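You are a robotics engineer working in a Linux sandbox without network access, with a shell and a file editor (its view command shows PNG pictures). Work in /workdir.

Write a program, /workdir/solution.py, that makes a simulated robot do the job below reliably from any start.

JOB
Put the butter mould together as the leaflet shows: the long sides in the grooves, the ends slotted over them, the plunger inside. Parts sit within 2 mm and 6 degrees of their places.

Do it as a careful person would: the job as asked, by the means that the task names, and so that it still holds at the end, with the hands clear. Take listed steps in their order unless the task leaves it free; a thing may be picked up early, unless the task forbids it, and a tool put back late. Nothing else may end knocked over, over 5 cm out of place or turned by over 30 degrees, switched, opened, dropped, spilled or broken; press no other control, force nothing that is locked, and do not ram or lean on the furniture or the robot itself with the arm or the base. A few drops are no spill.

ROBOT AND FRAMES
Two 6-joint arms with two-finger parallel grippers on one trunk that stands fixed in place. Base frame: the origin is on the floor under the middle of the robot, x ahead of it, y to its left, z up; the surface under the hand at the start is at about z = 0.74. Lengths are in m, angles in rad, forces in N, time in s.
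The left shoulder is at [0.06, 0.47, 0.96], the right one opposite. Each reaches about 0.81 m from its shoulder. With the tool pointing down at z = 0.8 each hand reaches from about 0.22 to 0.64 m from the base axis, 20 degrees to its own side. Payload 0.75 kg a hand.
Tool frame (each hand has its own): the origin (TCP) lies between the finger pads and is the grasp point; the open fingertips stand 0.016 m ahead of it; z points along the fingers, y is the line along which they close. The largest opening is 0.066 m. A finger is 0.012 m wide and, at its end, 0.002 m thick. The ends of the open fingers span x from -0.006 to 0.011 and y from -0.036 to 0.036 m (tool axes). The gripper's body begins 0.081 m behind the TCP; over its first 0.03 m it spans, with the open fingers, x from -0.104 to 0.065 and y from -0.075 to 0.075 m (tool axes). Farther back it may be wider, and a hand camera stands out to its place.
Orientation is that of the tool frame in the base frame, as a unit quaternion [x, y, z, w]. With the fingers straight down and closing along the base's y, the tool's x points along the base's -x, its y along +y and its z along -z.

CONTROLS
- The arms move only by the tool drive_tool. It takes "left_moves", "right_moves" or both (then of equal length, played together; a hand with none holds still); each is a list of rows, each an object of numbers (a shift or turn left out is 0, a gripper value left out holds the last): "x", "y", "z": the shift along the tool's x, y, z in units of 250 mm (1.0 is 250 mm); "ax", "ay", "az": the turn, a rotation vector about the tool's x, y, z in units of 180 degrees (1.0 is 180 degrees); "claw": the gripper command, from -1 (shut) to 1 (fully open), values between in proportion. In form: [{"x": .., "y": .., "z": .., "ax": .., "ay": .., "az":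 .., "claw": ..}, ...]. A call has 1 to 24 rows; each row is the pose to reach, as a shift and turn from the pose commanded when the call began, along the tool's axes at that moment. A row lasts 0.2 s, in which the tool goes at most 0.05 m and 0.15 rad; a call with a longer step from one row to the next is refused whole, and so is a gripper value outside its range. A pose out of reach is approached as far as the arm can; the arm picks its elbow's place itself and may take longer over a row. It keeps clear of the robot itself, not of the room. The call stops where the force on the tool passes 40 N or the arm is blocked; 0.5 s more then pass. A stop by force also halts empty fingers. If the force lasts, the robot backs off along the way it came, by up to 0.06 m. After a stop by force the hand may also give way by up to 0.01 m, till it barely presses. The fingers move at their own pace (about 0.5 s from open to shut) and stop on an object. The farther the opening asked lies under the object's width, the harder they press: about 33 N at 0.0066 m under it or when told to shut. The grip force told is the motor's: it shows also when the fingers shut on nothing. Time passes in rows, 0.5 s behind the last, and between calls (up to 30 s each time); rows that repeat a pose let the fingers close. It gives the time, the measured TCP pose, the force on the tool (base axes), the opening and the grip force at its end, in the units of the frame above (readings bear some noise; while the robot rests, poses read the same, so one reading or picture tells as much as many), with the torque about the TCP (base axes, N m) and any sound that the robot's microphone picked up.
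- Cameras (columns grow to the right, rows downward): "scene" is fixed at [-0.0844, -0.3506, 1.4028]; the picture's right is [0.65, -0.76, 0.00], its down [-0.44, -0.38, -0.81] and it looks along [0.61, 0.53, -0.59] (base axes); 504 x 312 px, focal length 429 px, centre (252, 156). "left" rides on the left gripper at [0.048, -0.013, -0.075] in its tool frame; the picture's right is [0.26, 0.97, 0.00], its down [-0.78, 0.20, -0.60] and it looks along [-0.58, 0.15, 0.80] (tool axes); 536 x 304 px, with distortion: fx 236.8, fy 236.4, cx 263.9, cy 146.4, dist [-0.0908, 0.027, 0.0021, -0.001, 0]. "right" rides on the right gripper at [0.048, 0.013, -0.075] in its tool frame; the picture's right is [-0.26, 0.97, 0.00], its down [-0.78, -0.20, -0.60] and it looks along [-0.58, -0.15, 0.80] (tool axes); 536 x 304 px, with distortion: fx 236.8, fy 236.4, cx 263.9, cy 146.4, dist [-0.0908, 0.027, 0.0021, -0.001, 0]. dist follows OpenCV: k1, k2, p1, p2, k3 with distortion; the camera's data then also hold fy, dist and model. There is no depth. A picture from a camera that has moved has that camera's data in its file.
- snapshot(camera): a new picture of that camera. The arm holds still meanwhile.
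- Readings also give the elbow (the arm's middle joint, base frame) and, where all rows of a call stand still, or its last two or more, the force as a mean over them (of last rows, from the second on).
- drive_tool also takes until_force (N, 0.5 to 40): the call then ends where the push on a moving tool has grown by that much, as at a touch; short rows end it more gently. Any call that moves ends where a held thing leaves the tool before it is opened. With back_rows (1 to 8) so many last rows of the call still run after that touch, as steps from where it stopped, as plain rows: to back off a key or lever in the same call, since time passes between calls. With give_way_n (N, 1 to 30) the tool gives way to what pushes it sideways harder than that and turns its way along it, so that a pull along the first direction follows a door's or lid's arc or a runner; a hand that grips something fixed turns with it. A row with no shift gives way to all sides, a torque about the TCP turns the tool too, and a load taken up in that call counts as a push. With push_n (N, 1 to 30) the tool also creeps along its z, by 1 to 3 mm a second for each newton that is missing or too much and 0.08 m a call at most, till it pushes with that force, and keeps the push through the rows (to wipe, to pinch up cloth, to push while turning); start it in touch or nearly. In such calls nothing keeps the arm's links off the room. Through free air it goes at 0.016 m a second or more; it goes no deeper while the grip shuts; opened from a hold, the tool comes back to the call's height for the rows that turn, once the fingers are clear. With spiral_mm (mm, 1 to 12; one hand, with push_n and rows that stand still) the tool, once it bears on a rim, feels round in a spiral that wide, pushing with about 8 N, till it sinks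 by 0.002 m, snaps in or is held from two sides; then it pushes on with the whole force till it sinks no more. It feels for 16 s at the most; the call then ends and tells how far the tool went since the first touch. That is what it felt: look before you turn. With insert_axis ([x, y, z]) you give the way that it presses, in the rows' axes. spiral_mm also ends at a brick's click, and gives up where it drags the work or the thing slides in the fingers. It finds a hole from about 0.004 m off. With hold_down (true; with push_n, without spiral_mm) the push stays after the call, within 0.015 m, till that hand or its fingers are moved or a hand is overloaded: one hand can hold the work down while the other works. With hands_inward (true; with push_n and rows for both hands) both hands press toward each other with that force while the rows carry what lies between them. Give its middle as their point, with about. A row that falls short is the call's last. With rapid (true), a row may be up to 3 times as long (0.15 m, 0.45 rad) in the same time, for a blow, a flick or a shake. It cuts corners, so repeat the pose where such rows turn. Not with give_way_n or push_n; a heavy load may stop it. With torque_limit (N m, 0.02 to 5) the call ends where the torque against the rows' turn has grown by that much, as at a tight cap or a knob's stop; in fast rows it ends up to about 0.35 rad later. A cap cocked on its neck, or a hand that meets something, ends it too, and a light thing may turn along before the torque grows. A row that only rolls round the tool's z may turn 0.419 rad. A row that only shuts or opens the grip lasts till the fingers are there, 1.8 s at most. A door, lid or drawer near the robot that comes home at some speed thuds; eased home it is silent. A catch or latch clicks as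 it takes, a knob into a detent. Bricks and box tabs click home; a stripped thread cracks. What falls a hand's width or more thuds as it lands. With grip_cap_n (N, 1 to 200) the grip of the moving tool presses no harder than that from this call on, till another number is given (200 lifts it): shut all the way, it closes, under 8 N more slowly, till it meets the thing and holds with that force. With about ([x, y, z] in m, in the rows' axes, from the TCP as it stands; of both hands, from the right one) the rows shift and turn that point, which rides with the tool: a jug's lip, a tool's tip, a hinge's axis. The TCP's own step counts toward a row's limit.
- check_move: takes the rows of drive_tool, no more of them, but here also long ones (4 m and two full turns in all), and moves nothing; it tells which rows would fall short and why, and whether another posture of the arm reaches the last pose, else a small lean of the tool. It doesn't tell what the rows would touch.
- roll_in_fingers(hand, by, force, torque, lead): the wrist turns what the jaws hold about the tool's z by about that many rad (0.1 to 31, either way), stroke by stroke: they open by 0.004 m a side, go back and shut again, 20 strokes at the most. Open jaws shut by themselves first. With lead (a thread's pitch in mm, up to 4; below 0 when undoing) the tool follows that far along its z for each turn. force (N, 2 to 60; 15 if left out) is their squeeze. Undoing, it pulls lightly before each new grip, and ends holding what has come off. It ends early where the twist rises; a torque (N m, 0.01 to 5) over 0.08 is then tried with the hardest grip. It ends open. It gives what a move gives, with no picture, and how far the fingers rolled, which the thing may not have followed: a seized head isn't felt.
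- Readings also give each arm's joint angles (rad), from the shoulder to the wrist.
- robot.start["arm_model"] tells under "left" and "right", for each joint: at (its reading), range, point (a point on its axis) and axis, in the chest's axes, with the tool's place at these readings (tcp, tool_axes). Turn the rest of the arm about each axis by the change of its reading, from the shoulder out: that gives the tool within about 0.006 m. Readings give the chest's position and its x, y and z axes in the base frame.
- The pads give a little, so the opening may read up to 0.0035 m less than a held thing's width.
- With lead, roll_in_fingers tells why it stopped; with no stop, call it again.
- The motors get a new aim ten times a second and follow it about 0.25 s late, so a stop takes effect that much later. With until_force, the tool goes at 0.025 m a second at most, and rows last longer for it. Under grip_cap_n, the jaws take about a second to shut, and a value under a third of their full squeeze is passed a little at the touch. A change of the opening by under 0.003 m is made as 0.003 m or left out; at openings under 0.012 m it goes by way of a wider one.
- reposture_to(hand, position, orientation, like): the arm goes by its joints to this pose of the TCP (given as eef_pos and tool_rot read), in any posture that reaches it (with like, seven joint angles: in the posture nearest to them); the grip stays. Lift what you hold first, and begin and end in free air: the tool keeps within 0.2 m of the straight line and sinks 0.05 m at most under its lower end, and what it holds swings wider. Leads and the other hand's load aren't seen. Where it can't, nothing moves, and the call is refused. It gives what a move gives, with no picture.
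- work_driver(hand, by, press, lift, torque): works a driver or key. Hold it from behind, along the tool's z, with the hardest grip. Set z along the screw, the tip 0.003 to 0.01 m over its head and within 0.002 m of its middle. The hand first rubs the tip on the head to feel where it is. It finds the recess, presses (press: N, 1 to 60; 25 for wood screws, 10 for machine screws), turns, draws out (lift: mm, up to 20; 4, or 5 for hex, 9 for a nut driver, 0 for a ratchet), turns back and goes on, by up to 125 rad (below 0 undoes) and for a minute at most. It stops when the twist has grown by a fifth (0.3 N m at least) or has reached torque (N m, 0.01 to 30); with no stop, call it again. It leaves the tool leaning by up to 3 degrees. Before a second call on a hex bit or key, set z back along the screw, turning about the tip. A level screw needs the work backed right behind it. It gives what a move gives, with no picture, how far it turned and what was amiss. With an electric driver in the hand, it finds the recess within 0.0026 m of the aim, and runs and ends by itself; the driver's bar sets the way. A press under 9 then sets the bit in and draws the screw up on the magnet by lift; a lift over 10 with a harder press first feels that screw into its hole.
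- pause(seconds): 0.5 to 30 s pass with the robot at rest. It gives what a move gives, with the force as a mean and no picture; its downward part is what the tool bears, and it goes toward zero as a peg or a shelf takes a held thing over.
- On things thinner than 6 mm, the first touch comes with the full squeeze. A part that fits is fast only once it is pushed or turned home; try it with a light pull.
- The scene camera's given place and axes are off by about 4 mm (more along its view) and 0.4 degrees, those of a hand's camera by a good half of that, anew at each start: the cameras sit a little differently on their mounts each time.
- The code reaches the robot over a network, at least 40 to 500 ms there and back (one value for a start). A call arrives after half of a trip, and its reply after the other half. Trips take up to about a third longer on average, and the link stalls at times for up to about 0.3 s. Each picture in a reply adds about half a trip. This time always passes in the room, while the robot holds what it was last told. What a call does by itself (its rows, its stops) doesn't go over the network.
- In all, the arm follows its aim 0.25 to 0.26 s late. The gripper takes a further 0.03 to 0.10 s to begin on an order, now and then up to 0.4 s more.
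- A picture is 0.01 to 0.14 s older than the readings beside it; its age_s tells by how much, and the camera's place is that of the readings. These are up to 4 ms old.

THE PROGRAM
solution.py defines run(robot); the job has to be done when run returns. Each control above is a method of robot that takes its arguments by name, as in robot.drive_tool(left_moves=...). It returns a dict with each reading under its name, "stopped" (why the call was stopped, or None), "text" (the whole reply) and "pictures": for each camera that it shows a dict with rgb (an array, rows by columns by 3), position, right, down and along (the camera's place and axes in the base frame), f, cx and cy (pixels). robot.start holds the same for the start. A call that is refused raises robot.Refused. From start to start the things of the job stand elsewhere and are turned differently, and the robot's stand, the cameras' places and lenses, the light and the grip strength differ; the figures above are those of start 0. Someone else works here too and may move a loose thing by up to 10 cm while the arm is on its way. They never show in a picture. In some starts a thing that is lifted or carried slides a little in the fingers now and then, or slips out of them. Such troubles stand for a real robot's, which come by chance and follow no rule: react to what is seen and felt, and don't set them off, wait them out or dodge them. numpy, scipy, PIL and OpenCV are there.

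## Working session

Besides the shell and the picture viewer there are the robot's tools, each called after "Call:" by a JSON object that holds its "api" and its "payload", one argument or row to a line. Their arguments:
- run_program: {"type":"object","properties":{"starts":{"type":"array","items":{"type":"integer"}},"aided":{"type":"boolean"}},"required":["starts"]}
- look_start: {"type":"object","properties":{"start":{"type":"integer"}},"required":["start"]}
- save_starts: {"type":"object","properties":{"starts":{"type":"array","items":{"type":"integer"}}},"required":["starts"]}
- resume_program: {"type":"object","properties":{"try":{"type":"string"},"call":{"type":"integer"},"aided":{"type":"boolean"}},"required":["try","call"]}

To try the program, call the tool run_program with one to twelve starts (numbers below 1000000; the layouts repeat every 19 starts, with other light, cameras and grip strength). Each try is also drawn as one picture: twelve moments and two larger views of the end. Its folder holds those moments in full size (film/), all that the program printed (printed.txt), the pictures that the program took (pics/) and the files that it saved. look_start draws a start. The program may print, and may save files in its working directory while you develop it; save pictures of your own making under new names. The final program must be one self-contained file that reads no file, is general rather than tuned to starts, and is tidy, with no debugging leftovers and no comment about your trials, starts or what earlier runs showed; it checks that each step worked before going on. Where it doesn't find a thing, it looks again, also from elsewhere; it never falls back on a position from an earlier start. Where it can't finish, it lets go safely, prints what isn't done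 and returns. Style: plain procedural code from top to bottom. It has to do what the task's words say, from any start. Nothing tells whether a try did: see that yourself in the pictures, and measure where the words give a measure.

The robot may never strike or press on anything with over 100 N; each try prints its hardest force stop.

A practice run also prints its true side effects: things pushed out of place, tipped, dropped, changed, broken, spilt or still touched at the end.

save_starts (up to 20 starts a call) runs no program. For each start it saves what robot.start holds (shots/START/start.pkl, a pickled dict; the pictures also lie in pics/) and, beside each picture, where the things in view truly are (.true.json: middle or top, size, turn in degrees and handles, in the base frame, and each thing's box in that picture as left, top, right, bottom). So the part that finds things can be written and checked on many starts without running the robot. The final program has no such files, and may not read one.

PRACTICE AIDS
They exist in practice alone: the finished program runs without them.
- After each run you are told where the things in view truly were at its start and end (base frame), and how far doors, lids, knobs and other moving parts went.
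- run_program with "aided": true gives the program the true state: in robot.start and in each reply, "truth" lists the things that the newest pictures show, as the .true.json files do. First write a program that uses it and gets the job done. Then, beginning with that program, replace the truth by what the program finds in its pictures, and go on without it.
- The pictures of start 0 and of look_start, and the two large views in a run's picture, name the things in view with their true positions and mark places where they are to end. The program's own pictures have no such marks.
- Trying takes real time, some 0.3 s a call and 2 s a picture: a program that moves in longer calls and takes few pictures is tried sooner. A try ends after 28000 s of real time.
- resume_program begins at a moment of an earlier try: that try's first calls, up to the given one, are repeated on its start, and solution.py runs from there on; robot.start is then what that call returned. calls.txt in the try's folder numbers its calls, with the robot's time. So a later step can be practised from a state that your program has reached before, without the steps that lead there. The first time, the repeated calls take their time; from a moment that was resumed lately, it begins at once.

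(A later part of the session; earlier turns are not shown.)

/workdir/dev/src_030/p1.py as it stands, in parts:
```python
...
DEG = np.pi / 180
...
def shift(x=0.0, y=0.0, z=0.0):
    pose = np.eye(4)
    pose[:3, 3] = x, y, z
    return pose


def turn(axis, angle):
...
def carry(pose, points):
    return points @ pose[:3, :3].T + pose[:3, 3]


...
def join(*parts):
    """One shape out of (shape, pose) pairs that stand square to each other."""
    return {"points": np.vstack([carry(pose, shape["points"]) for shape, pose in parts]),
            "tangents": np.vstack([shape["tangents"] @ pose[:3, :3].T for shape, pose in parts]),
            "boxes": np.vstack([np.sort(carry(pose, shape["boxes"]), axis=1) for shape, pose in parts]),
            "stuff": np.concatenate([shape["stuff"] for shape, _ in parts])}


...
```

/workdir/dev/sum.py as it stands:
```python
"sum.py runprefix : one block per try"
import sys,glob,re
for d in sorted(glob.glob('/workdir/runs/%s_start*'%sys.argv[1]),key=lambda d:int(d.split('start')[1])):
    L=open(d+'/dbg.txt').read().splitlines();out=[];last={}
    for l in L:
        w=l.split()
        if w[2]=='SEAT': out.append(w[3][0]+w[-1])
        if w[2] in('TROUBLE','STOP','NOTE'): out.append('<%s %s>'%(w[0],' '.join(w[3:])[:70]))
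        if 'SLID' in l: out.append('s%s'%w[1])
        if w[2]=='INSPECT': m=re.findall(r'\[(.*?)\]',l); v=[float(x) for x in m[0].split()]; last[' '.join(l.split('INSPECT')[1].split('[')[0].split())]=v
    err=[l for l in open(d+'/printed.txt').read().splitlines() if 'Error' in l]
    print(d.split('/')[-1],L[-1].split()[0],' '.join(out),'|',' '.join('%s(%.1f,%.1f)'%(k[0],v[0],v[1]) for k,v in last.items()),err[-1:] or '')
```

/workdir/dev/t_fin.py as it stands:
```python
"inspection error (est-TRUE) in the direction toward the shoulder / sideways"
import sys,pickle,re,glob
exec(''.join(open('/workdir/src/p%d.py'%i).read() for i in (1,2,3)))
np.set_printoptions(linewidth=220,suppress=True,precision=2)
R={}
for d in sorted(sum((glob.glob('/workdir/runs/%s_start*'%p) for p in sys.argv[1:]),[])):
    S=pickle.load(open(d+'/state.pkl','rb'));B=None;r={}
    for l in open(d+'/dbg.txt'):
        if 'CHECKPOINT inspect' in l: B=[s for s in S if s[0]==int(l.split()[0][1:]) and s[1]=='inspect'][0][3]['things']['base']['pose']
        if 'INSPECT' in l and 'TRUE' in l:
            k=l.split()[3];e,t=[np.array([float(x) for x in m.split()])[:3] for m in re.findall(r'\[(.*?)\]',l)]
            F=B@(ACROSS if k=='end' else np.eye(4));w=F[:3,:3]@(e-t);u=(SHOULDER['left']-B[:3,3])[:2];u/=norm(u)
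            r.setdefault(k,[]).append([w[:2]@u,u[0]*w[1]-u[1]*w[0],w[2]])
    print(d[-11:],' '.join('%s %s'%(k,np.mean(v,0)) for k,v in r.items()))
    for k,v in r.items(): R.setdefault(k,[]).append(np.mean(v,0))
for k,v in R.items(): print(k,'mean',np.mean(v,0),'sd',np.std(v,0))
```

Call:
{"api": "run_program", "payload": {
  "starts": [22,23,26,27,30,31,37,25,29,32,36,34],
  "aided": true
}}

```text
start 22: the program ran to its end; ended at 628 s after 382 calls; force stops 0; side effects: none; picture: runs/031_start22/film.png
truly, at the start (base frame, m): butter mould base middle [0.459, 0.114, 0.751], turned 48.0 degrees; long mould side middle [0.496, 0.619, 0.778], turned 18.0 degrees; short mould end middle [0.655, -0.172, 0.774], turned -39.0 degrees; long mould side middle [0.514, 0.566, 0.778], turned 18.0 degrees; short mould end middle [0.62, -0.216, 0.774], turned -39.0 degrees; butter mould plunger middle [0.595, 0.422, 0.783], turned -9.0 degrees; burnt flame crown middle [0.46, -0.64, 0.747], turned -90.0 degrees; knurled brass nut middle [0.46, -0.55, 0.746], turned -90.0 degrees; pan support middle [0.6, -0.56, 0.759], turned -90.0 degrees; new flame crown middle [0.5, -0.43, 0.747], turned -90.0 degrees
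truly, at the end (base frame, m): butter mould base middle [0.457, 0.115, 0.751], turned 48.0 degrees; long mould side middle [0.433, 0.137, 0.785], turned -132.0 degrees; short mould end middle [0.42, 0.074, 0.788], turned 137.0 degrees; long mould side middle [0.481, 0.092, 0.785], turned -132.0 degrees; short mould end middle [0.494, 0.155, 0.788], turned 137.0 degrees; butter mould plunger middle [0.457, 0.115, 0.805], turned -132.0 degrees; knurled brass nut middle [0.46, -0.55, 0.746], turned -90.0 degrees; new flame crown middle [0.5, -0.43, 0.747], turned -90.0 degrees; burnt flame crown middle [0.46, -0.64, 0.747], turned -90.0 degrees; pan support middle [0.6, -0.56, 0.759], turned -90.0 degrees; enamel burner cap middle [0.64, -0.42, 0.744], turned -90.0 degrees
Trouble: the right arm was stopped: stopped in row 1 (right hand): the held thing left the tool; the commanded pose is now the measured one
Trouble: the base has moved
The mould is together.
cpu 37 s, pictures 113

start 23: the program ran to its end; ended at 655 s after 365 calls; force stops 0; side effects: none; picture: runs/031_start23/film.png
truly, at the start (base frame, m): butter mould base middle [0.506, 0.12, 0.751], turned -179.0 degrees; long mould side middle [0.567, 0.561, 0.778], turned -13.0 degrees; short mould end middle [0.606, -0.138, 0.774], turned -13.0 degrees; long mould side middle [0.555, 0.506, 0.778], turned -13.0 degrees; short mould end middle [0.594, -0.193, 0.774], turned -13.0 degrees; butter mould plunger middle [0.609, 0.353, 0.783], turned -101.0 degrees; draining block middle [0.561, 0.534, 0.75], turned -103.0 degrees; burnt flame crown middle [0.56, -0.64, 0.747], turned -90.0 degrees
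truly, at the end (base frame, m): butter mould base middle [0.46, 0.156, 0.751], turned -179.0 degrees; long mould side middle [0.46, 0.124, 0.785], turned 1.0 degrees; short mould end middle [0.404, 0.156, 0.789], turned -89.0 degrees; long mould side middle [0.459, 0.19, 0.785], turned 1.0 degrees; short mould end middle [0.515, 0.158, 0.789], turned -89.0 degrees; butter mould plunger middle [0.459, 0.156, 0.805], turned -179.0 degrees; knurled brass nut middle [0.56, -0.55, 0.746], turned -90.0 degrees; new flame crown middle [0.6, -0.43, 0.747], turned -90.0 degrees; burnt flame crown middle [0.56, -0.64, 0.747], turned -90.0 degrees
The mould is together.
cpu 34 s, pictures 116

start 26: the program ran to its end; ended at 513 s after 320 calls; force stops 0; side effects: none; picture: runs/031_start26/film.png
truly, at the start (base frame, m): butter mould base middle [0.492, 0.083, 0.751], turned -16.0 degrees; long mould side middle [0.585, 0.498, 0.778], turned 39.0 degrees; short mould end middle [0.561, -0.131, 0.774], turned -7.0 degrees; long mould side middle [0.62, 0.455, 0.778], turned 39.0 degrees; short mould end middle [0.554, -0.187, 0.774], turned -7.0 degrees; butter mould plunger middle [0.511, 0.23, 0.783], turned -9.0 degrees; draining block middle [0.603, 0.476, 0.75], turned -51.0 degrees; draining block middle [0.558, -0.159, 0.75], turned -97.0 degrees
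truly, at the end (base frame, m): butter mould base middle [0.413, 0.117, 0.751], turned -16.0 degrees; long mould side middle [0.421, 0.15, 0.785], turned -16.0 degrees; short mould end middle [0.36, 0.133, 0.788], turned 74.0 degrees; long mould side middle [0.404, 0.086, 0.785], turned -16.0 degrees; short mould end middle [0.466, 0.103, 0.788], turned 74.0 degrees; butter mould plunger middle [0.412, 0.119, 0.805], turned -16.0 degrees; draining block middle [0.602, 0.476, 0.75], turned -51.0 degrees
The mould is together.
cpu 27 s, pictures 106

start 27: the program ran to its end; ended at 686 s after 367 calls; force stops 0; side effects: none; picture: runs/031_start27/film.png
truly, at the start (base frame, m): butter mould base middle [0.484, 0.12, 0.751], turned -153.0 degrees; long mould side middle [0.539, 0.702, 0.778], turned -17.0 degrees; short mould end middle [0.618, -0.075, 0.774], turned -2.0 degrees; long mould side middle [0.522, 0.648, 0.778], turned -17.0 degrees; short mould end middle [0.616, -0.131, 0.774], turned -2.0 degrees; butter mould plunger middle [0.458, 0.489, 0.783], turned 179.0 degrees; new flame crown middle [0.5, -0.33, 0.747], turned -90.0 degrees; draining block middle [0.617, -0.103, 0.75], turned -92.0 degrees; knurled brass nut middle [0.46, -0.45, 0.746], turned -90.0 degrees; enamel burner cap middle [0.64, -0.32, 0.744], turned -90.0 degrees; pan support middle [0.6, -0.46, 0.759], turned -90.0 degrees; burnt flame crown middle [0.46, -0.54, 0.747], turned -90.0 degrees
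truly, at the end (base frame, m): butter mould base middle [0.461, 0.137, 0.751], turned -152.0 degrees; long mould side middle [0.475, 0.108, 0.785], turned 28.0 degrees; short mould end middle [0.411, 0.111, 0.789], turned 118.0 degrees; long mould side middle [0.445, 0.166, 0.785], turned 28.0 degrees; short mould end middle [0.509, 0.163, 0.788], turned 118.0 degrees; butter mould plunger middle [0.46, 0.137, 0.805], turned 27.0 degrees; knurled brass nut middle [0.46, -0.45, 0.746], turned -90.0 degrees; burnt flame crown middle [0.46, -0.54, 0.747], turned -90.0 degrees; new flame crown middle [0.5, -0.33, 0.747], turned -90.0 degrees; pan support middle [0.6, -0.46, 0.759], turned -90.0 degrees; enamel burner cap middle [0.64, -0.32, 0.744], turned -90.0 degrees
Trouble: the end rack has moved
Trouble: the end rack has moved
Trouble: the end rack has moved
The mould is together.
cpu 45 s, pictures 106

start 30: the program ran to its end; ended at 841 s after 476 calls; force stops 0; side effects: none; picture: runs/031_start30/film.png
truly, at the start (base frame, m): butter mould base middle [0.52, 0.123, 0.751], turned -150.0 degrees; long mould side middle [0.534, 0.541, 0.778], turned 15.0 degrees; short mould end middle [0.631, -0.07, 0.774], turned -24.0 degrees; long mould side middle [0.549, 0.487, 0.778], turned 15.0 degrees; short mould end middle [0.608, -0.121, 0.774], turned -24.0 degrees; butter mould plunger middle [0.549, 0.365, 0.783], turned 3.0 degrees; draining block middle [0.62, -0.096, 0.75], turned -114.0 degrees; new flame crown middle [0.5, -0.43, 0.747], turned -90.0 degrees
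truly, at the end (base frame, m): butter mould base middle [0.481, 0.151, 0.751], turned -150.0 degrees; long mould side middle [0.464, 0.179, 0.785], turned 30.0 degrees; short mould end middle [0.433, 0.123, 0.788], turned 120.0 degrees; long mould side middle [0.497, 0.122, 0.785], turned 30.0 degrees; short mould end middle [0.528, 0.177, 0.788], turned 120.0 degrees; butter mould plunger middle [0.481, 0.15, 0.805], turned 30.0 degrees; knurled brass nut middle [0.46, -0.55, 0.746], turned -90.0 degrees; new flame crown middle [0.5, -0.43, 0.747], turned -90.0 degrees; burnt flame crown middle [0.46, -0.64, 0.747], turned -90.0 degrees; pan support middle [0.6, -0.56, 0.759], turned -90.0 degrees; enamel burner cap middle [0.64, -0.42, 0.744], turned -90.0 degrees
Trouble: the end rack has moved
Trouble: the end rack isn't as it was
Trouble: the end 1 has moved
Trouble: the end 1 has moved
Trouble: the end 1 has moved
Trouble: the end 1 has moved
The mould is together.
cpu 57 s, pictures 139

start 31: the program ran to its end; ended at 698 s after 423 calls; force stops 0; side effects: none; picture: runs/031_start31/film.png
truly, at the start (base frame, m): butter mould base middle [0.52, 0.154, 0.751], turned 99.0 degrees; long mould side middle [0.473, 0.693, 0.778], turned 6.0 degrees; short mould end middle [0.478, -0.038, 0.774], turned 7.0 degrees; long mould side middle [0.48, 0.637, 0.778], turned 6.0 degrees; short mould end middle [0.484, -0.094, 0.774], turned 7.0 degrees; butter mould plunger middle [0.515, 0.467, 0.783], turned -138.0 degrees; draining block middle [0.481, -0.066, 0.75], turned -83.0 degrees; new flame crown middle [0.5, -0.33, 0.747], turned -90.0 degrees
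truly, at the end (base frame, m): butter mould base middle [0.48, 0.181, 0.751], turned 99.0 degrees; long mould side middle [0.447, 0.176, 0.785], turned -81.0 degrees; short mould end middle [0.47, 0.236, 0.788], turned -171.0 degrees; long mould side middle [0.512, 0.187, 0.785], turned -81.0 degrees; short mould end middle [0.488, 0.127, 0.788], turned -171.0 degrees; butter mould plunger middle [0.479, 0.182, 0.805], turned -81.0 degrees; knurled brass nut middle [0.46, -0.45, 0.746], turned -90.0 degrees; burnt flame crown middle [0.46, -0.54, 0.747], turned -90.0 degrees; new flame crown middle [0.5, -0.33, 0.747], turned -90.0 degrees; pan support middle [0.6, -0.46, 0.759], turned -90.0 degrees; enamel burner cap middle [0.64, -0.32, 0.744], turned -90.0 degrees
Trouble: the left arm was stopped: stopped in row 8 (left hand): the held thing left the tool; the commanded pose is now the measured one
The mould is together.
cpu 53 s, pictures 129

start 37: the program ran to its end; ended at 600 s after 342 calls; force stops 0; side effects: none; picture: runs/031_start37/film.png
truly, at the start (base frame, m): butter mould base middle [0.556, 0.113, 0.751], turned 124.0 degrees; long mould side middle [0.566, 0.57, 0.778], turned -31.0 degrees; short mould end middle [0.558, -0.155, 0.774], turned -28.0 degrees; long mould side middle [0.537, 0.522, 0.778], turned -31.0 degrees; short mould end middle [0.532, -0.204, 0.774], turned -28.0 degrees; butter mould plunger middle [0.54, 0.359, 0.783], turned 143.0 degrees; draining block middle [0.545, -0.179, 0.75], turned -118.0 degrees; new flame crown middle [0.5, -0.43, 0.747], turned -90.0 degrees; draining block middle [0.552, 0.546, 0.75], turned -121.0 degrees; enamel burner cap middle [0.64, -0.42, 0.744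], turned -90.0 degrees; knurled brass nut middle [0.46, -0.55, 0.746], turned -90.0 degrees
truly, at the end (base frame, m): butter mould base middle [0.471, 0.178, 0.751], turned 125.0 degrees; long mould side middle [0.444, 0.158, 0.785], turned -55.0 degrees; short mould end middle [0.439, 0.223, 0.788], turned -145.0 degrees; long mould side middle [0.498, 0.196, 0.785], turned -55.0 degrees; short mould end middle [0.503, 0.132, 0.788], turned -145.0 degrees; butter mould plunger middle [0.47, 0.178, 0.805], turned 125.0 degrees; draining block middle [0.55, 0.545, 0.75], turned -122.0 degrees
Trouble: the left arm was stopped: stopped in row 6 (left hand): the held thing left the tool; the commanded pose is now the measured one
The mould is together.
cpu 32 s, pictures 104

start 25: the program ran to its end; ended at 486 s after 279 calls; force stops 0; side effects: none; picture: runs/031_start25/film.png
truly, at the start (base frame, m): butter mould base middle [0.525, 0.199, 0.751], turned -125.0 degrees; long mould side middle [0.45, 0.672, 0.778], turned -27.0 degrees; short mould end middle [0.459, 0.014, 0.774], turned -7.0 degrees; long mould side middle [0.424, 0.622, 0.778], turned -27.0 degrees; short mould end middle [0.453, -0.041, 0.774], turned -7.0 degrees; butter mould plunger middle [0.483, 0.459, 0.783], turned 157.0 degrees; draining block middle [0.456, -0.013, 0.75], turned -97.0 degrees; new flame crown middle [0.5, -0.33, 0.747], turned -90.0 degrees
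truly, at the end (base frame, m): butter mould base middle [0.523, 0.2, 0.751], turned -124.0 degrees; long mould side middle [0.55, 0.181, 0.785], turned 56.0 degrees; short mould end middle [0.491, 0.154, 0.788], turned -34.0 degrees; long mould side middle [0.495, 0.218, 0.785], turned 56.0 degrees; short mould end middle [0.554, 0.245, 0.788], turned 146.0 degrees; butter mould plunger middle [0.523, 0.2, 0.805], turned 56.0 degrees; knurled brass nut middle [0.46, -0.45, 0.746], turned -90.0 degrees; burnt flame crown middle [0.46, -0.54, 0.747], turned -90.0 degrees; new flame crown middle [0.5, -0.33, 0.747], turned -90.0 degrees; pan support middle [0.6, -0.46, 0.759], turned -90.0 degrees; enamel burner cap middle [0.64, -0.32, 0.744], turned -90.0 degrees
The mould is together.
cpu 31 s, pictures 85

start 29: the program ran to its end; ended at 480 s after 304 calls; force stops 0; side effects: none; picture: runs/031_start29/film.png
truly, at the start (base frame, m): butter mould base middle [0.496, 0.063, 0.751], turned -146.0 degrees; long mould side middle [0.527, 0.551, 0.778], turned -23.0 degrees; short mould end middle [0.567, -0.191, 0.774], turned 27.0 degrees; long mould side middle [0.505, 0.5, 0.778], turned -23.0 degrees; short mould end middle [0.593, -0.24, 0.774], turned 27.0 degrees; butter mould plunger middle [0.535, 0.374, 0.783], turned -118.0 degrees; new flame crown middle [0.5, -0.43, 0.747], turned -90.0 degrees; draining block middle [0.58, -0.215, 0.75], turned -63.0 degrees; enamel burner cap middle [0.64, -0.42, 0.744], turned -90.0 degrees; draining block middle [0.516, 0.525, 0.75], turned -113.0 degrees; knurled brass nut middle [0.46, -0.55, 0.746], turned -90.0 degrees; pan support middle [0.6, -0.56, 0.759], turned -90.0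 degrees; burnt flame crown middle [0.46, -0.64, 0.747], turned -90.0 degrees
truly, at the end (base frame, m): butter mould base middle [0.441, 0.112, 0.751], turned -147.0 degrees; long mould side middle [0.458, 0.084, 0.785], turned 34.0 degrees; short mould end middle [0.486, 0.143, 0.788], turned 124.0 degrees; long mould side middle [0.422, 0.14, 0.785], turned 34.0 degrees; short mould end middle [0.394, 0.081, 0.788], turned 124.0 degrees; butter mould plunger middle [0.439, 0.112, 0.805], turned -146.0 degrees; knurled brass nut middle [0.46, -0.55, 0.746], turned -90.0 degrees; new flame crown middle [0.5, -0.43, 0.747], turned -90.0 degrees; draining block middle [0.515, 0.523, 0.75], turned -113.0 degrees; burnt flame crown middle [0.46, -0.64, 0.747], turned -90.0 degrees; pan support middle [0.6, -0.56, 0.759], turned -90.0 degrees; enamel burner cap middle [0.64, -0.42, 0.744], turned -90.0 degrees; draining block middle [0.58, -0.216, 0.75], turned -63.0 degrees
The mould is together.
cpu 20 s, pictures 96

start 32: the program ran to its end; ended at 1355 s after 693 calls; force stops 0; side effects: none; picture: runs/031_start32/film.png
truly, at the start (base frame, m): butter mould base middle [0.511, 0.136, 0.751], turned 108.0 degrees; long mould side middle [0.57, 0.561, 0.778], turned 3.0 degrees; short mould end middle [0.421, -0.092, 0.774], turned 20.0 degrees; long mould side middle [0.573, 0.505, 0.778], turned 3.0 degrees; short mould end middle [0.44, -0.144, 0.774], turned 20.0 degrees; butter mould plunger middle [0.521, 0.329, 0.783], turned -73.0 degrees; draining block middle [0.431, -0.118, 0.75], turned -70.0 degrees
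truly, at the end (base frame, m): butter mould base middle [0.425, 0.133, 0.751], turned 108.0 degrees; long mould side middle [0.392, 0.122, 0.785], turned -72.0 degrees; short mould end middle [0.421, -0.092, 0.774], turned 20.0 degrees; long mould side middle [0.482, 0.151, 0.767], turned -72.0 degrees; short mould end middle [0.44, 0.08, 0.794], turned -161.0 degrees; butter mould plunger middle [0.521, 0.329, 0.783], turned -73.0 degrees; knurled brass nut middle [0.46, -0.55, 0.746], turned -90.0 degrees; new flame crown middle [0.5, -0.43, 0.747], turned -90.0 degrees; burnt flame crown middle [0.46, -0.64, 0.747], turned -90.0 degrees; pan support middle [0.6, -0.56, 0.759], turned -90.0 degrees; enamel burner cap middle [0.64, -0.42, 0.744], turned -90.0 degrees; draining block middle [0.431, -0.118, 0.75], turned -70.0 degrees
Trouble: the base isn't as it was
Trouble: the base isn't as it was
Trouble: the base wasn't found
Trouble: the base wasn't found
Trouble: the base wasn't found
Trouble: the base wasn't found
Trouble: the base wasn't found
Trouble: the base wasn't found
Trouble: the base wasn't found
Trouble: the base wasn't found
Trouble: the base wasn't found
Trouble: the base wasn't found
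Trouble: the base wasn't found
Trouble: the base wasn't found
Trouble: the base wasn't found
Trouble: the base wasn't found
Not done. Still to be put in: long, long, end, end, plunger
cpu 191 s, pictures 209

start 36: the program ran to its end; ended at 519 s after 290 calls; force stops 0; side effects: none; picture: runs/031_start36/film.png
truly, at the start (base frame, m): butter mould base middle [0.526, 0.188, 0.751], turned 21.0 degrees; long mould side middle [0.462, 0.578, 0.778], turned 40.0 degrees; short mould end middle [0.677, -0.193, 0.774], turned -34.0 degrees; long mould side middle [0.498, 0.534, 0.778], turned 40.0 degrees; short mould end middle [0.646, -0.239, 0.774], turned -34.0 degrees; butter mould plunger middle [0.608, 0.454, 0.783], turned 87.0 degrees; burnt flame crown middle [0.46, -0.64, 0.747], turned -90.0 degrees; pan support middle [0.6, -0.56, 0.759], turned -90.0 degrees; new flame crown middle [0.5, -0.43, 0.747], turned -90.0 degrees
truly, at the end (base frame, m): butter mould base middle [0.493, 0.207, 0.751], turned 22.0 degrees; long mould side middle [0.48, 0.238, 0.785], turned 22.0 degrees; short mould end middle [0.441, 0.186, 0.788], turned 112.0 degrees; long mould side middle [0.505, 0.176, 0.785], turned 22.0 degrees; short mould end middle [0.544, 0.228, 0.788], turned 112.0 degrees; butter mould plunger middle [0.492, 0.207, 0.805], turned 22.0 degrees; knurled brass nut middle [0.46, -0.55, 0.746], turned -90.0 degrees; new flame crown middle [0.5, -0.43, 0.747], turned -90.0 degrees; burnt flame crown middle [0.46, -0.64, 0.747], turned -90.0 degrees; pan support middle [0.6, -0.56, 0.759], turned -90.0 degrees; enamel burner cap middle [0.64, -0.42, 0.744], turned -90.0 degrees
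The mould is together.
cpu 22 s, pictures 86

start 34: the program ran to its end; ended at 570 s after 356 calls; force stops 0; side effects: none; picture: runs/031_start34/film.png
truly, at the start (base frame, m): butter mould base middle [0.423, 0.073, 0.751], turned -113.0 degrees; long mould side middle [0.706, 0.482, 0.778], turned -38.0 degrees; short mould end middle [0.654, -0.253, 0.774], turned -27.0 degrees; long mould side middle [0.671, 0.438, 0.778], turned -38.0 degrees; short mould end middle [0.629, -0.303, 0.774], turned -27.0 degrees; butter mould plunger middle [0.58, 0.298, 0.783], turned 8.0 degrees; draining block middle [0.688, 0.46, 0.75], turned -128.0 degrees
truly, at the end (base frame, m): butter mould base middle [0.413, 0.085, 0.751], turned -112.0 degrees; long mould side middle [0.444, 0.073, 0.785], turned -112.0 degrees; short mould end middle [0.392, 0.035, 0.788], turned 158.0 degrees; long mould side middle [0.382, 0.097, 0.785], turned -112.0 degrees; short mould end middle [0.434, 0.137, 0.789], turned 158.0 degrees; butter mould plunger middle [0.413, 0.086, 0.805], turned 68.0 degrees; new flame crown middle [0.5, -0.53, 0.747], turned -90.0 degrees; knurled brass nut middle [0.46, -0.65, 0.746], turned -90.0 degrees; burnt flame crown middle [0.46, -0.74, 0.747], turned -90.0 degrees; enamel burner cap middle [0.64, -0.52, 0.744], turned -90.0 degrees; pan support middle [0.6, -0.66, 0.759], turned -90.0 degrees; draining block middle [0.641, -0.278, 0.75], turned -117.0 degrees; draining block middle [0.686, 0.458, 0.75], turned -128.0 degrees
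The mould is together.
cpu 31 s, pictures 108
```

```bash
cd /workdir; python dev/sum.py 031 | cut -c1-700; python dev/t_fin.py 031
```

```text
031_start22 c382 l-1.1 sp29 l2.5 sp37 sp44 e0.2 <c197 stopped in row 1 (right hand): the held thing left the tool; the comma> <c197 the right arm was stopped: stopped in row 1 (right hand): the held thi> <c218 found end 1 [296.5 -53.5 740.5 | -0.42 0.06 60.50]> e34.3 e30.0 <c295 the base has moved> e-0.9 p0.3 | l(-0.4,-0.3) l(-1.3,-0.1) e(0.1,0.9) e(-0.1,0.7) p(-0.3,0.3) 
031_start23 c365 sp21 sp24 l0.3 sp35 l0.4 e-1.4 <c186 true up end 2 [-0.09 -1.75 0. ]> e1.1 p0.7 <c328 true up plunger [1.08 0.82 0. ]> <c345 true up plunger [-1.31 1.31 -0. ]> | l(-0.3,0.1) l(-0.5,0.5) e(0.3,-0.1) e(0.7,0.3) p(-0.5,-0.3) 
031_start25 c279 sp7 l6.1 l-0.4 sp26 sp29 sp30 sp31 sp32 l6.2 l-0.2 sp53 sp54 e-0.8 e0.8 p0.2 | l(-0.5,-0.3) l(-0.6,0.2) e(0.2,0.9) e(0.3,0.6) p(-0.6,-0.3) 
031_start26 c320 l0.7 l6.0 sp42 l0.4 sp62 e-0.9 e0.1 p0.6 | l(-0.4,0.4) l(-0.2,0.4) e(0.9,-0.1) e(0.8,0.1) p(-0.6,1.1) 
031_start27 c367 sp14 l6.0 l-0.4 l1.4 <c100 the end rack has moved> <c125 the end rack has moved> <c152 the end rack has moved> sp56 e0.6 e2.1 p0.9 | l(-0.3,0.2) l(-0.9,0.5) e(0.7,0.4) e(0.7,-0.3) p(-0.2,0.5) 
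031_start29 c304 l6.3 l6.4 l3.0 l-0.3 e2.3 e0.1 p1.1 | l(-0.3,0.1) l(-0.5,0.4) e(0.2,0.2) e(0.0,0.4) p(-0.7,0.3) 
031_start30 c476 sp10 l6.5 l-0.0 l6.8 l0.3 e0.6 <c193 the end rack has moved> <c220 the end rack isn't as it was> <c241 found end 1 [616.7 -114.3 746.4 | 13.77 0.22 8.54]> <c251 the end 1 has moved> <c276 the end 1 has moved> <c303 the end 1 has moved> <c334 the end 1 has moved> sp109 sp117 e-0.3 p0.9 | l(0.4,-0.1) l(0.1,0.4) e(-0.3,-0.1) e(-0.2,-1.3) p(0.6,-0.7) 
031_start31 c423 sp11 sp14 l-0.7 sp25 sp37 l7.1 l-0.4 sp47 sp54 e1.1 sp68 <c225 stopped in row 8 (left hand): the held thing left the tool; the comman> <c225 the left arm was stopped: stopped in row 8 (left hand): the held thing> <c242 found end 1 [374.4 11.7 746.0 | -62.12 78.27 -79.25]> sp91 sp100 e27.7 e-0.3 sp115 p51.2 sp121 p0.7 | l(-0.5,0.1) l(-0.3,0.2) e(0.2,0.2) e(-0.6,0.4) p(-1.1,-0.4) 
031_start32 c693 l0.1 sp23 sp27 l-0.3 sp43 sp45 e25.4 sp50 sp55 e24.3 sp61 e12.7 <c210 the base isn't as it was> <c226 the base isn't as it was> <c262 the base wasn't found> <c295 the base wasn't found> <c328 the base wasn't found> <c361 the base wasn't found> <c394 the base wasn't found> <c427 the base wasn't found> <c460 the base wasn't found> <c493 the base wasn't found> <c526 the base wasn't found> <c559 the base wasn't found> <c592 the base wasn't found> <c625 the base wasn't found> <c658 the base wasn't found> <c691 the base wasn't found> | l(-0.8,0.0) l(-0.6,0.0) 
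031_start34 c356 l-1.2 l0.3 e0.6 e26.1 e25.8 e-1.2 p1.4 <c324 true up plunger [1.8 0.28 0. ]> <c339 true up end 1 [ 0.27 -1.37 0. ]> | l(0.3,-0.0) l(0.5,-0.1) e(0.2,-0.9) e(0.4,-0.4) p(1.1,0.0) 
031_start36 c290 sp14 l-0.1 sp24 l0.4 e-0.8 sp59 e0.6 p0.6 | l(-0.3,0.1) l(0.0,0.3) e(0.3,-0.1) e(-0.2,0.1) p(-0.4,0.0) 
031_start37 c342 <c27 stopped in row 6 (left hand): the held thing left the tool; the comman> <c27 the left arm was stopped: stopped in row 6 (left hand): the held thing> <c44 found long 2 [531.1 528.6 748.4 | -0.09 -1.42 147.64]> sp18 l0.1 l0.5 e1.5 <c183 true up end 2 [ 0.21 -1.3 0. ]> sp70 e0.7 p1.4 <c320 true up plunger [1.48 0.87 0. ]> | l(0.7,0.1) l(0.3,0.1) e(-0.2,-0.9) e(-0.1,-0.0) p(-0.3,-0.2) 
031_start22 long [-0.06  0.27  0.15] end [0.01 0.43 0.39] plunger [0.29 0.29 0.46]
031_start23 long [-0.42  0.31  0.13] end [-0.66  0.28 -0.15] plunger [-0.37 -0.25  0.74]
031_start25 long [-0.08 -0.15  0.29] end [0.27 0.   0.72] plunger [-0.27  0.59  0.59]
031_start26 long [-0.68 -0.03  0.24] end [-0.34  0.12  0.49] plunger [-1.09 -0.01  0.57]
031_start27 long [ 0.1  -0.36  0.09] end [ 0.01 -0.55  0.05] plunger [-0.24 -0.69  0.13]
031_start29 long [-0.5  -0.17  0.12] end [-0.56 -0.39  0.38] plunger [-1.04 -0.77  0.59]
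031_start30 long [-0.21 -0.59 -0.04] end [-0.36 -1.1   0.24] plunger [-0.26 -1.11  0.18]
031_start31 long [-0.05 -0.55  0.14] end [-0.3  -0.65  0.68] plunger [-0.3  -0.28  0.38]
031_start32 long [-0.24  0.21  0.08]
031_start34 long [-0.23  0.32  0.01] end [-0.46  0.54  0.06] plunger [-0.63  0.05  0.41]
031_start36 long [ 0.01 -0.66  0.11] end [-0.24 -0.66  0.47] plunger [-0.59 -0.16  0.26]
031_start37 long [ 0.01 -0.44  0.07] end [ 0.04 -0.23  0.12] plunger [-0.39 -0.52  0.4 ]
long mean [-0.2  -0.15  0.12] sd [0.22 0.35 0.08]
end mean [-0.23 -0.2   0.31] sd [0.27 0.5  0.26]
plunger mean [-0.44 -0.26  0.43] sd [0.37 0.47 0.18]
```

View /workdir/runs/031_start32/film.png

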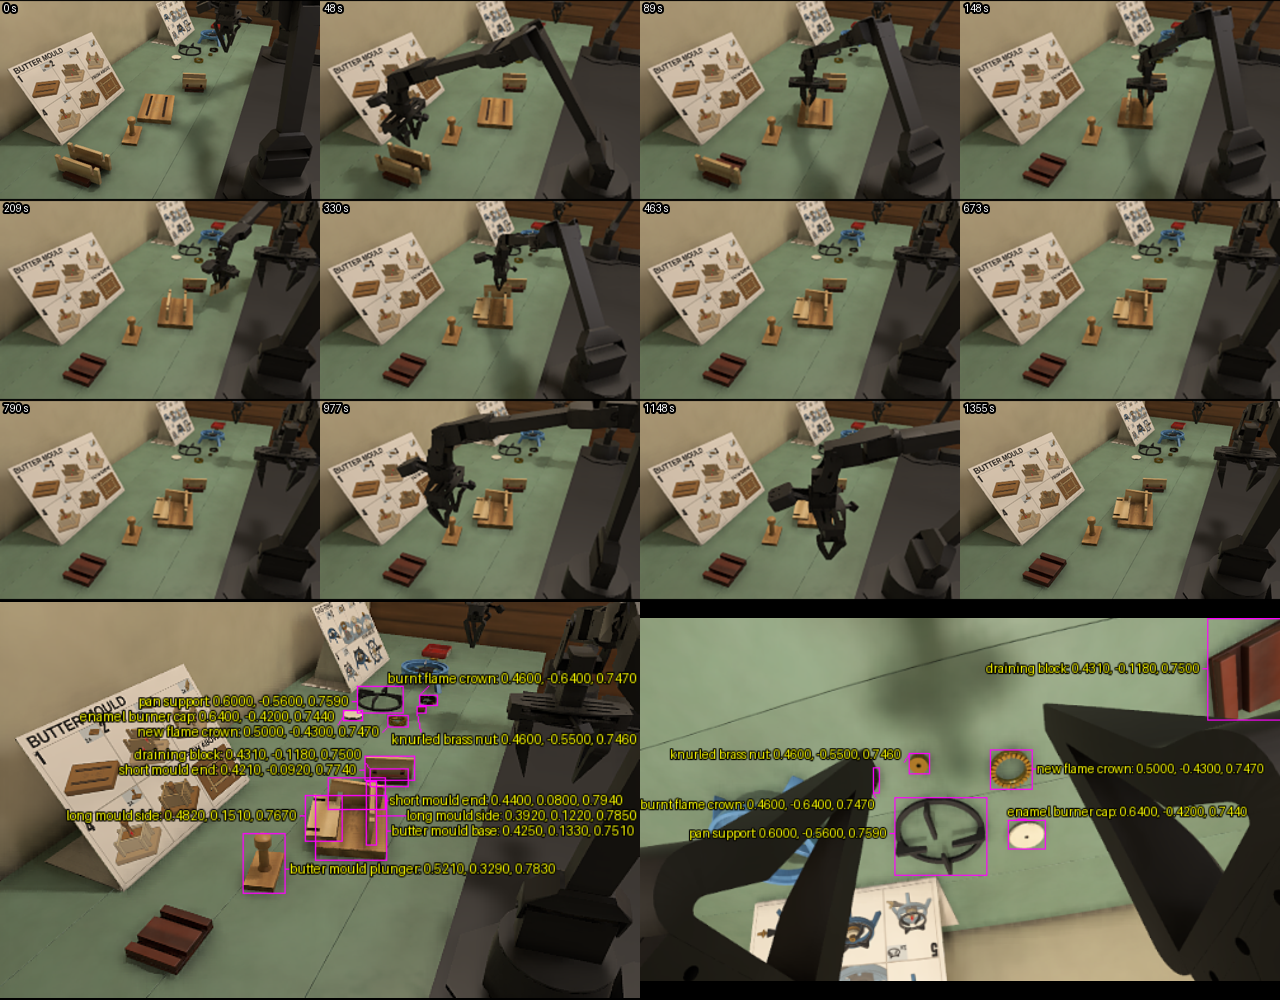

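```bash
cd /workdir; awk '$1>="c125"' runs/031_start32/dbg.txt >/dev/null; grep -n "" runs/031_start32/dbg.txt | sed -n '/CHECKPOINT fit_in end/,/wasn.t found/p' | cut -d: -f2- | cut -c1-135 | grep -v "^c[0-9]* p[0-9]* DOWN [3-5][0-9]" | head -120
```

```text
c127 p42 CHECKPOINT fit_in end 2
c130 p43 sight left base ok fits 1 m0.96 s176 z0.8 moved [-0.7 -1.3 0.0 | 0.01 -0.00 -0.14]
c130 p43 part end 2 SLID(0.60/45) e0.97 s58 moved [1.0 0.1 -4.3 | 0.03 -2.07 -0.17] true-est [-7.  2. -4.] tilt 2
c132 p44 sight left base ok fits 1 m0.95 s220 z0.3 moved [-0.2 -0.1 0.0 | 0.00 -0.00 -0.00]
c132 p44 part end 2 ok e0.98 s65 moved [-0.1 -0.0 0.0 | -0.03 0.04 -0.03] true-est [-7.  1.  1.] tilt 0
c134 p45 sight left base ok fits 1 m0.98 s255 z1.6 moved [0.0 1.0 -0.0 | -0.00 -0.00 -0.07]
c134 p45 part end 2 SLID(0.12/15) e0.98 s62 moved [1.1 -0.0 -6.9 | 0.17 -1.97 -0.22] true-est [-6.  1. -5.] tilt 3
c134 p45 HOVER 0 [ 2.96  0.26 48.15  0.12 -1.61 -0.44]
c137 p46 sight left base ok fits 1 m0.98 s249 z0.8 moved [-0.1 -0.1 0.0 | -0.00 -0.00 0.04]
c137 p46 part end 2 ok e0.99 s65 moved [0.0 0.0 0.1 | 0.03 0.00 -0.05] true-est [-6.  1.  2.] tilt 1
c137 p46 HOVER 2 [-0.29  0.07 55.95 -0.18  0.08  0.03]
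c143 p47 sight left base ok fits 1 m0.97 s237 z1.1 moved [0.1 0.2 -0.0 | 0.00 -0.00 -0.01]
c143 p47 part end 2 ok e0.96 s60 moved [0.0 -0.0 0.0 | 0.02 -0.01 -0.05] true-est [-7.  1.  2.] tilt 2
c143 p47 LOOK [ 0.73 -0.17 36.11  0.01  0.02 -0.07]
c145 p48 sight left base ok fits 1 m0.98 s236 z0.9 moved [0.1 0.1 -0.0 | 0.00 -0.00 -0.01]
c145 p48 part end 2 ok e0.97 s60 moved [0.0 -0.0 0.0 | 0.01 -0.01 -0.06] true-est [-7.  1.  2.] tilt 2
c145 p48 LOOK [ 0.39 -0.02 32.03  0.03  0.09 -0.11]
c146 p48 DOWN 27.8 [ 1.72 -0.23 28.3   0.24 -0.11  0.01] [-1.5  -0.38]
c147 p48 DOWN 23.8 [ 0.92 -0.52 25.58  0.14  0.02 -0.09] [-2.   -0.38]
c148 p48 DOWN 19.8 [-3.02  0.41 24.59  0.44  0.44  0.03] [-2.   -0.38]
c150 p49 sight left base ok fits 2 m0.86 s174 z0.5 moved [0.3 0.1 -0.0 | -0.00 0.00 0.06]
c150 p49 part end 2 ok e0.92 s54 moved [-0.1 -0.1 0.1 | -0.12 0.05 0.08] true-est [-7.  2.  1.] tilt 1
c150 p49 END [-3.96  0.37 24.8   0.54  0.64 -0.04]
c150 p49 SEAT end 2 25.4
c152 p50 sight left base ok fits 5 m0.75 s177 z0.7 moved [-0.2 0.0 0.0 | -0.00 -0.00 -0.01]
c152 p50 part end 2 SLID(0.66/52) e0.96 s57 moved [0.1 0.2 0.8 | 0.09 0.57 -0.17] true-est [-7.  1.  1.] tilt 1
c154 p51 sight left base ok fits 5 m0.78 s197 z0.6 moved [-0.2 0.0 0.0 | -0.00 -0.00 -0.01]
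c154 p51 part end 2 ok e0.97 s61 moved [0.3 -0.0 -0.3 | 0.03 -0.13 0.03] true-est [-6.  2.  1.] tilt 2
c154 p51 HOVER 0 [-0.32  0.08 53.89  0.01 -0.04 -0.  ]
c160 p52 sight left base ok fits 2 m0.82 s200 z1.0 moved [-0.1 -0.3 0.0 | -0.00 0.00 -0.02]
c160 p52 part end 2 ok e0.96 s60 moved [0.3 -0.1 -0.4 | -0.03 -0.15 0.10] true-est [-6.  1.  0.] tilt 2
c160 p52 LOOK [-0.53 -0.08 34.39  0.06 -0.06  0.25]
c162 p53 sight left base ok fits 1 m0.89 s200 z1.3 moved [-0.0 0.1 -0.0 | -0.00 -0.00 -0.00]
c162 p53 part end 2 ok e0.96 s59 moved [0.3 -0.1 -0.4 | -0.08 -0.15 0.08] true-est [-6.  1.  1.] tilt 2
c162 p53 LOOK [-0.81  1.29 31.09  0.19  0.11  0.2 ]
c163 p53 DOWN 28.6 [ 0.21  0.17 30.54  0.05 -0.16  0.22] [-0.72 -0.64]
c164 p54 sight left base ok fits 2 m0.83 s192 z1.3 moved [-0.0 -0.1 0.0 | 0.00 0.00 0.00]
c164 p54 part end 2 ok e0.96 s59 moved [0.3 -0.1 -0.4 | -0.08 -0.15 0.07] true-est [-7.  2.  1.] tilt 2
c164 p54 LOOK [-0.56  0.32 31.09  0.07 -0.13  0.34]
c165 p54 DOWN 25.1 [-0.58  1.25 25.69  0.51 -0.05  0.44] [-0.72 -0.64]
c166 p54 DOWN 21.1 [-0.47  1.01 24.39  0.49 -0.16  0.45] [-0.72 -1.27]
c167 p54 DOWN 17.1 [-3.01  1.56 24.23  0.86 -0.09  0.56] [-0.72 -1.77]
c169 p55 sight left base ok fits 5 m0.70 s153 z0.6 moved [0.3 2.6 -0.0 | -0.00 -0.00 0.23]
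c169 p55 part end 2 SLID(0.56/46) e0.97 s54 moved [0.6 -0.1 -0.7 | 0.01 -0.93 -0.03] true-est [-6.  1.  0.] tilt 3
c169 p55 END [ 0.09  1.59 23.49  0.94 -0.79  0.24]
c169 p55 SEAT end 2 24.3
c171 p56 sight left base ok fits 5 m0.77 s180 z1.1 moved [0.4 -0.6 0.0 | 0.00 0.00 -0.02]
c171 p56 part end 2 ok e0.96 s57 moved [-0.0 0.0 -0.0 | 0.06 -0.02 0.03] true-est [-9.  1.  1.] tilt 3
c173 p57 sight left base ok fits 5 m0.75 s186 z0.7 moved [0.2 -0.1 0.0 | 0.00 0.00 0.02]
c173 p57 part end 2 ok e0.98 s64 moved [-0.0 -0.0 0.0 | -0.00 -0.00 0.07] true-est [-8.  1.  1.] tilt 2
c173 p57 HOVER 0 [-1.78 -0.09 57.    0.07  0.08 -0.04]
c178 p58 sight left base ok fits 5 m0.79 s199 z0.5 moved [0.1 -0.0 -0.0 | -0.00 0.00 0.01]
c178 p58 part end 2 ok e0.99 s65 moved [-0.0 -0.0 0.0 | -0.03 0.00 0.09] true-est [-9.  1.  0.] tilt 2
c178 p58 HOVER 4 [ 0.55  0.02 55.32 -0.03  0.21  0.16]
c184 p59 sight left base ok fits 5 m0.85 s207 z1.5 moved [-0.2 0.0 0.0 | -0.00 0.00 -0.02]
c184 p59 part end 2 ok e0.99 s64 moved [-0.0 -0.0 -0.0 | -0.02 -0.00 0.12] true-est [-8.  1.  1.] tilt 2
c184 p59 LOOK [ 0.31  0.81 35.57  0.1  -0.01 -0.01]
c186 p60 sight left base ok fits 2 m0.80 s193 z1.1 moved [-0.2 0.0 0.0 | -0.00 0.00 -0.02]
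c186 p60 part end 2 ok e0.99 s63 moved [-0.0 -0.0 -0.0 | -0.02 0.00 0.11] true-est [-9.  1.  1.] tilt 2
c186 p60 LOOK [-0.73  0.23 31.28 -0.15  0.15 -0.07]
c187 p60 DOWN 27.3 [-0.4  -0.57 25.97  0.01  0.26 -0.1 ] [-1.64 -1.81]
c188 p60 DOWN 23.3 [-0.39  0.14 22.98  0.12  0.24 -0.09] [-1.64 -1.81]
c189 p60 DOWN 19.3 [-0.46  0.56 19.67  0.23  0.22  0.03] [-1.64 -1.81]
c190 p60 DOWN 15.3 [-0.35  0.51 16.36  0.23  0.22 -0.07] [-1.64 -1.81]
c191 p60 DOWN 11.3 [-0.48  0.21 10.92  0.11  0.23  0.07] [-1.64 -1.81]
c192 p60 DOWN 7.3 [-0.2   1.44  9.24  0.35  0.31 -0.04] [-1.64 -1.81]
c193 p60 DOWN 3.3 [-0.35  2.17  8.44  0.5   0.52  0.07] [-1.64 -2.  ]
c194 p60 DOWN -0.7 [ 0.72  2.07  6.61  0.25  0.43 -0.03] [-1.64 -2.  ]
c196 p61 sight left base ok fits 5 m0.76 s145 z2.0 moved [2.1 0.9 -0.0 | 0.00 0.00 0.18]
c196 p61 part end 2 SLID(0.57/36) e0.98 s49 moved [-2.1 -0.3 0.6 | -0.42 3.56 0.31] true-est [-8.  3.  1.] tilt 2
c196 p61 END [-0.88  1.92  8.62  0.32  4.13  0.19]
c196 p61 SEAT end 2 12.7
c199 p61 CHECKPOINT inspect
c202 p62 sight left base FAILED fits 5 m0.48 s130 z2.5 moved [0.0 0.0 0.0 | -0.00 0.00 -0.00]
c205 p63 sight left base FAILED fits 5 m0.51 s108 z0.4 moved [0.0 0.0 0.0 | -0.00 0.00 -0.00]
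c208 p64 sight left base FAILED fits 5 m0.32 s94 z4.1 moved [0.0 0.0 0.0 | -0.00 0.00 -0.00]
c210 p65 sight left base FAILED fits 5 m0.43 s156 z2.9 moved [0.0 0.0 0.0 | -0.00 0.00 -0.00]
c210 p65 TROUBLE the base isn't as it was
c210 p65 CHECKPOINT recover
c220 p66 sight left base FAILED fits 5 m0.36 s126 z2.0 moved [0.0 0.0 0.0 | -0.00 0.00 -0.00]
c222 p67 sight left base FAILED fits 5 m0.48 s181 z0.8 moved [0.0 0.0 0.0 | -0.00 0.00 -0.00]
c224 p68 sight left base FAILED fits 5 m0.52 s191 z1.2 moved [0.0 0.0 0.0 | -0.00 0.00 -0.00]
c226 p69 sight left base FAILED fits 5 m0.34 s119 z2.2 moved [0.0 0.0 0.0 | -0.00 0.00 -0.00]
c226 p69 TROUBLE the base isn't as it was
c226 p69 CHECKPOINT recover
c262 p79 TROUBLE the base wasn't found
```

```bash
cd /workdir; cat > dev/t_truth.py <<'EOF'
"t_truth.py run a b : true poses in base frame per picture"
import sys,pickle
exec(open('/workdir/src/p1.py').read())
L={e['n']:e for e in pickle.load(open('/workdir/runs/'+sys.argv[1]+'/log.pkl','rb'))}
for n in range(int(sys.argv[2]),int(sys.argv[3])+1):
    T=L[n]['truth'];tb=[t for t in T if t['name']=='butter mould base']
    if not tb: continue
    B=shift(*tb[0]['centre'])@turn('z',tb[0]['yaw']*DEG)@shift(z=-.011)
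    print(n,'B',np.round(np.array(tb[0]['centre'])*1e3)[:2],' '.join('%s%s t%d'%(t['name'][0],np.round(carry(inv(B),np.array(t['centre']))*1e3).astype(int),t['tilt']) for t in T if ('mould' in t['name'] and 'base' not in t['name']) and norm(np.array(t['centre'])[:2]-B[:2,3])<.13))
EOF
python dev/t_truth.py 031_start32 44 63; python dev/ov.py runs/031_start32 3 1 48 49 50 55 60 61
```

```text
44 B [425. 132.] l[ 1 32 45] t0 l[  1 -33  45] t0 s[-54  49 123] t0
45 B [425. 132.] l[ 1 32 45] t0 l[  1 -33  45] t0 s[-54   2  98] t3
46 B [425. 133.] l[ 0 33 45] t0 l[  1 -33  45] t0 s[-55   0 106] t1
47 B [425. 133.] l[ 0 33 45] t0 l[  1 -33  45] t0 s[-54   1  86] t2
48 B [425. 133.] l[ 0 33 45] t0 l[  1 -33  45] t0 s[-54   1  82] t2
49 B [425. 133.] l[ 0 33 45] t0 l[  0 -38  45] t10 s[-55  -3  74] t1
50 B [425. 133.] l[ 0 33 45] t0 l[  2 -35  87] t6 s[-53  -1 120] t1
51 B [425. 133.] l[ 0 33 45] t0 l[ -2 -34  70] t7 s[-56  -1 103] t2
52 B [425. 133.] l[ 0 34 45] t0 l[  0 -60  27] t90 s[-56  -1  83] t2
53 B [425. 133.] l[ 0 33 45] t0 l[  0 -60  27] t90 s[-57  -1  80] t2
54 B [425. 133.] l[ 0 34 45] t0 l[  0 -60  27] t90 s[-56  -1  80] t2
55 B [425. 133.] l[ 0 32 45] t2 l[  0 -60  27] t90 s[-58  -3  73] t3
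56 B [425. 133.] l[-1 33 45] t0 l[  0 -60  27] t90 s[-56  -2 120] t3
57 B [425. 133.] l[-1 33 45] t0 l[  0 -60  27] t90 s[-53  -3 106] t2
58 B [425. 133.] l[-1 33 45] t0 l[  0 -60  27] t90 s[-53   1 104] t2
59 B [425. 133.] l[ 0 33 45] t0 l[  0 -60  27] t90 s[-55   0  85] t2
60 B [425. 133.] l[ 0 33 45] t0 l[  0 -60  27] t90 s[-54   0  81] t2
61 B [425. 133.] l[-1 32 45] t0 l[  0 -60  27] t90 s[-56  -1  57] t2
62 B [425. 133.] l[ 0 35 45] t4 l[  0 -60  27] t90 s[-55   2  54] t6
63 B [425. 133.] l[ 0 35 45] t4 l[  0 -60  27] t90 s[-55   2  54] t6
```

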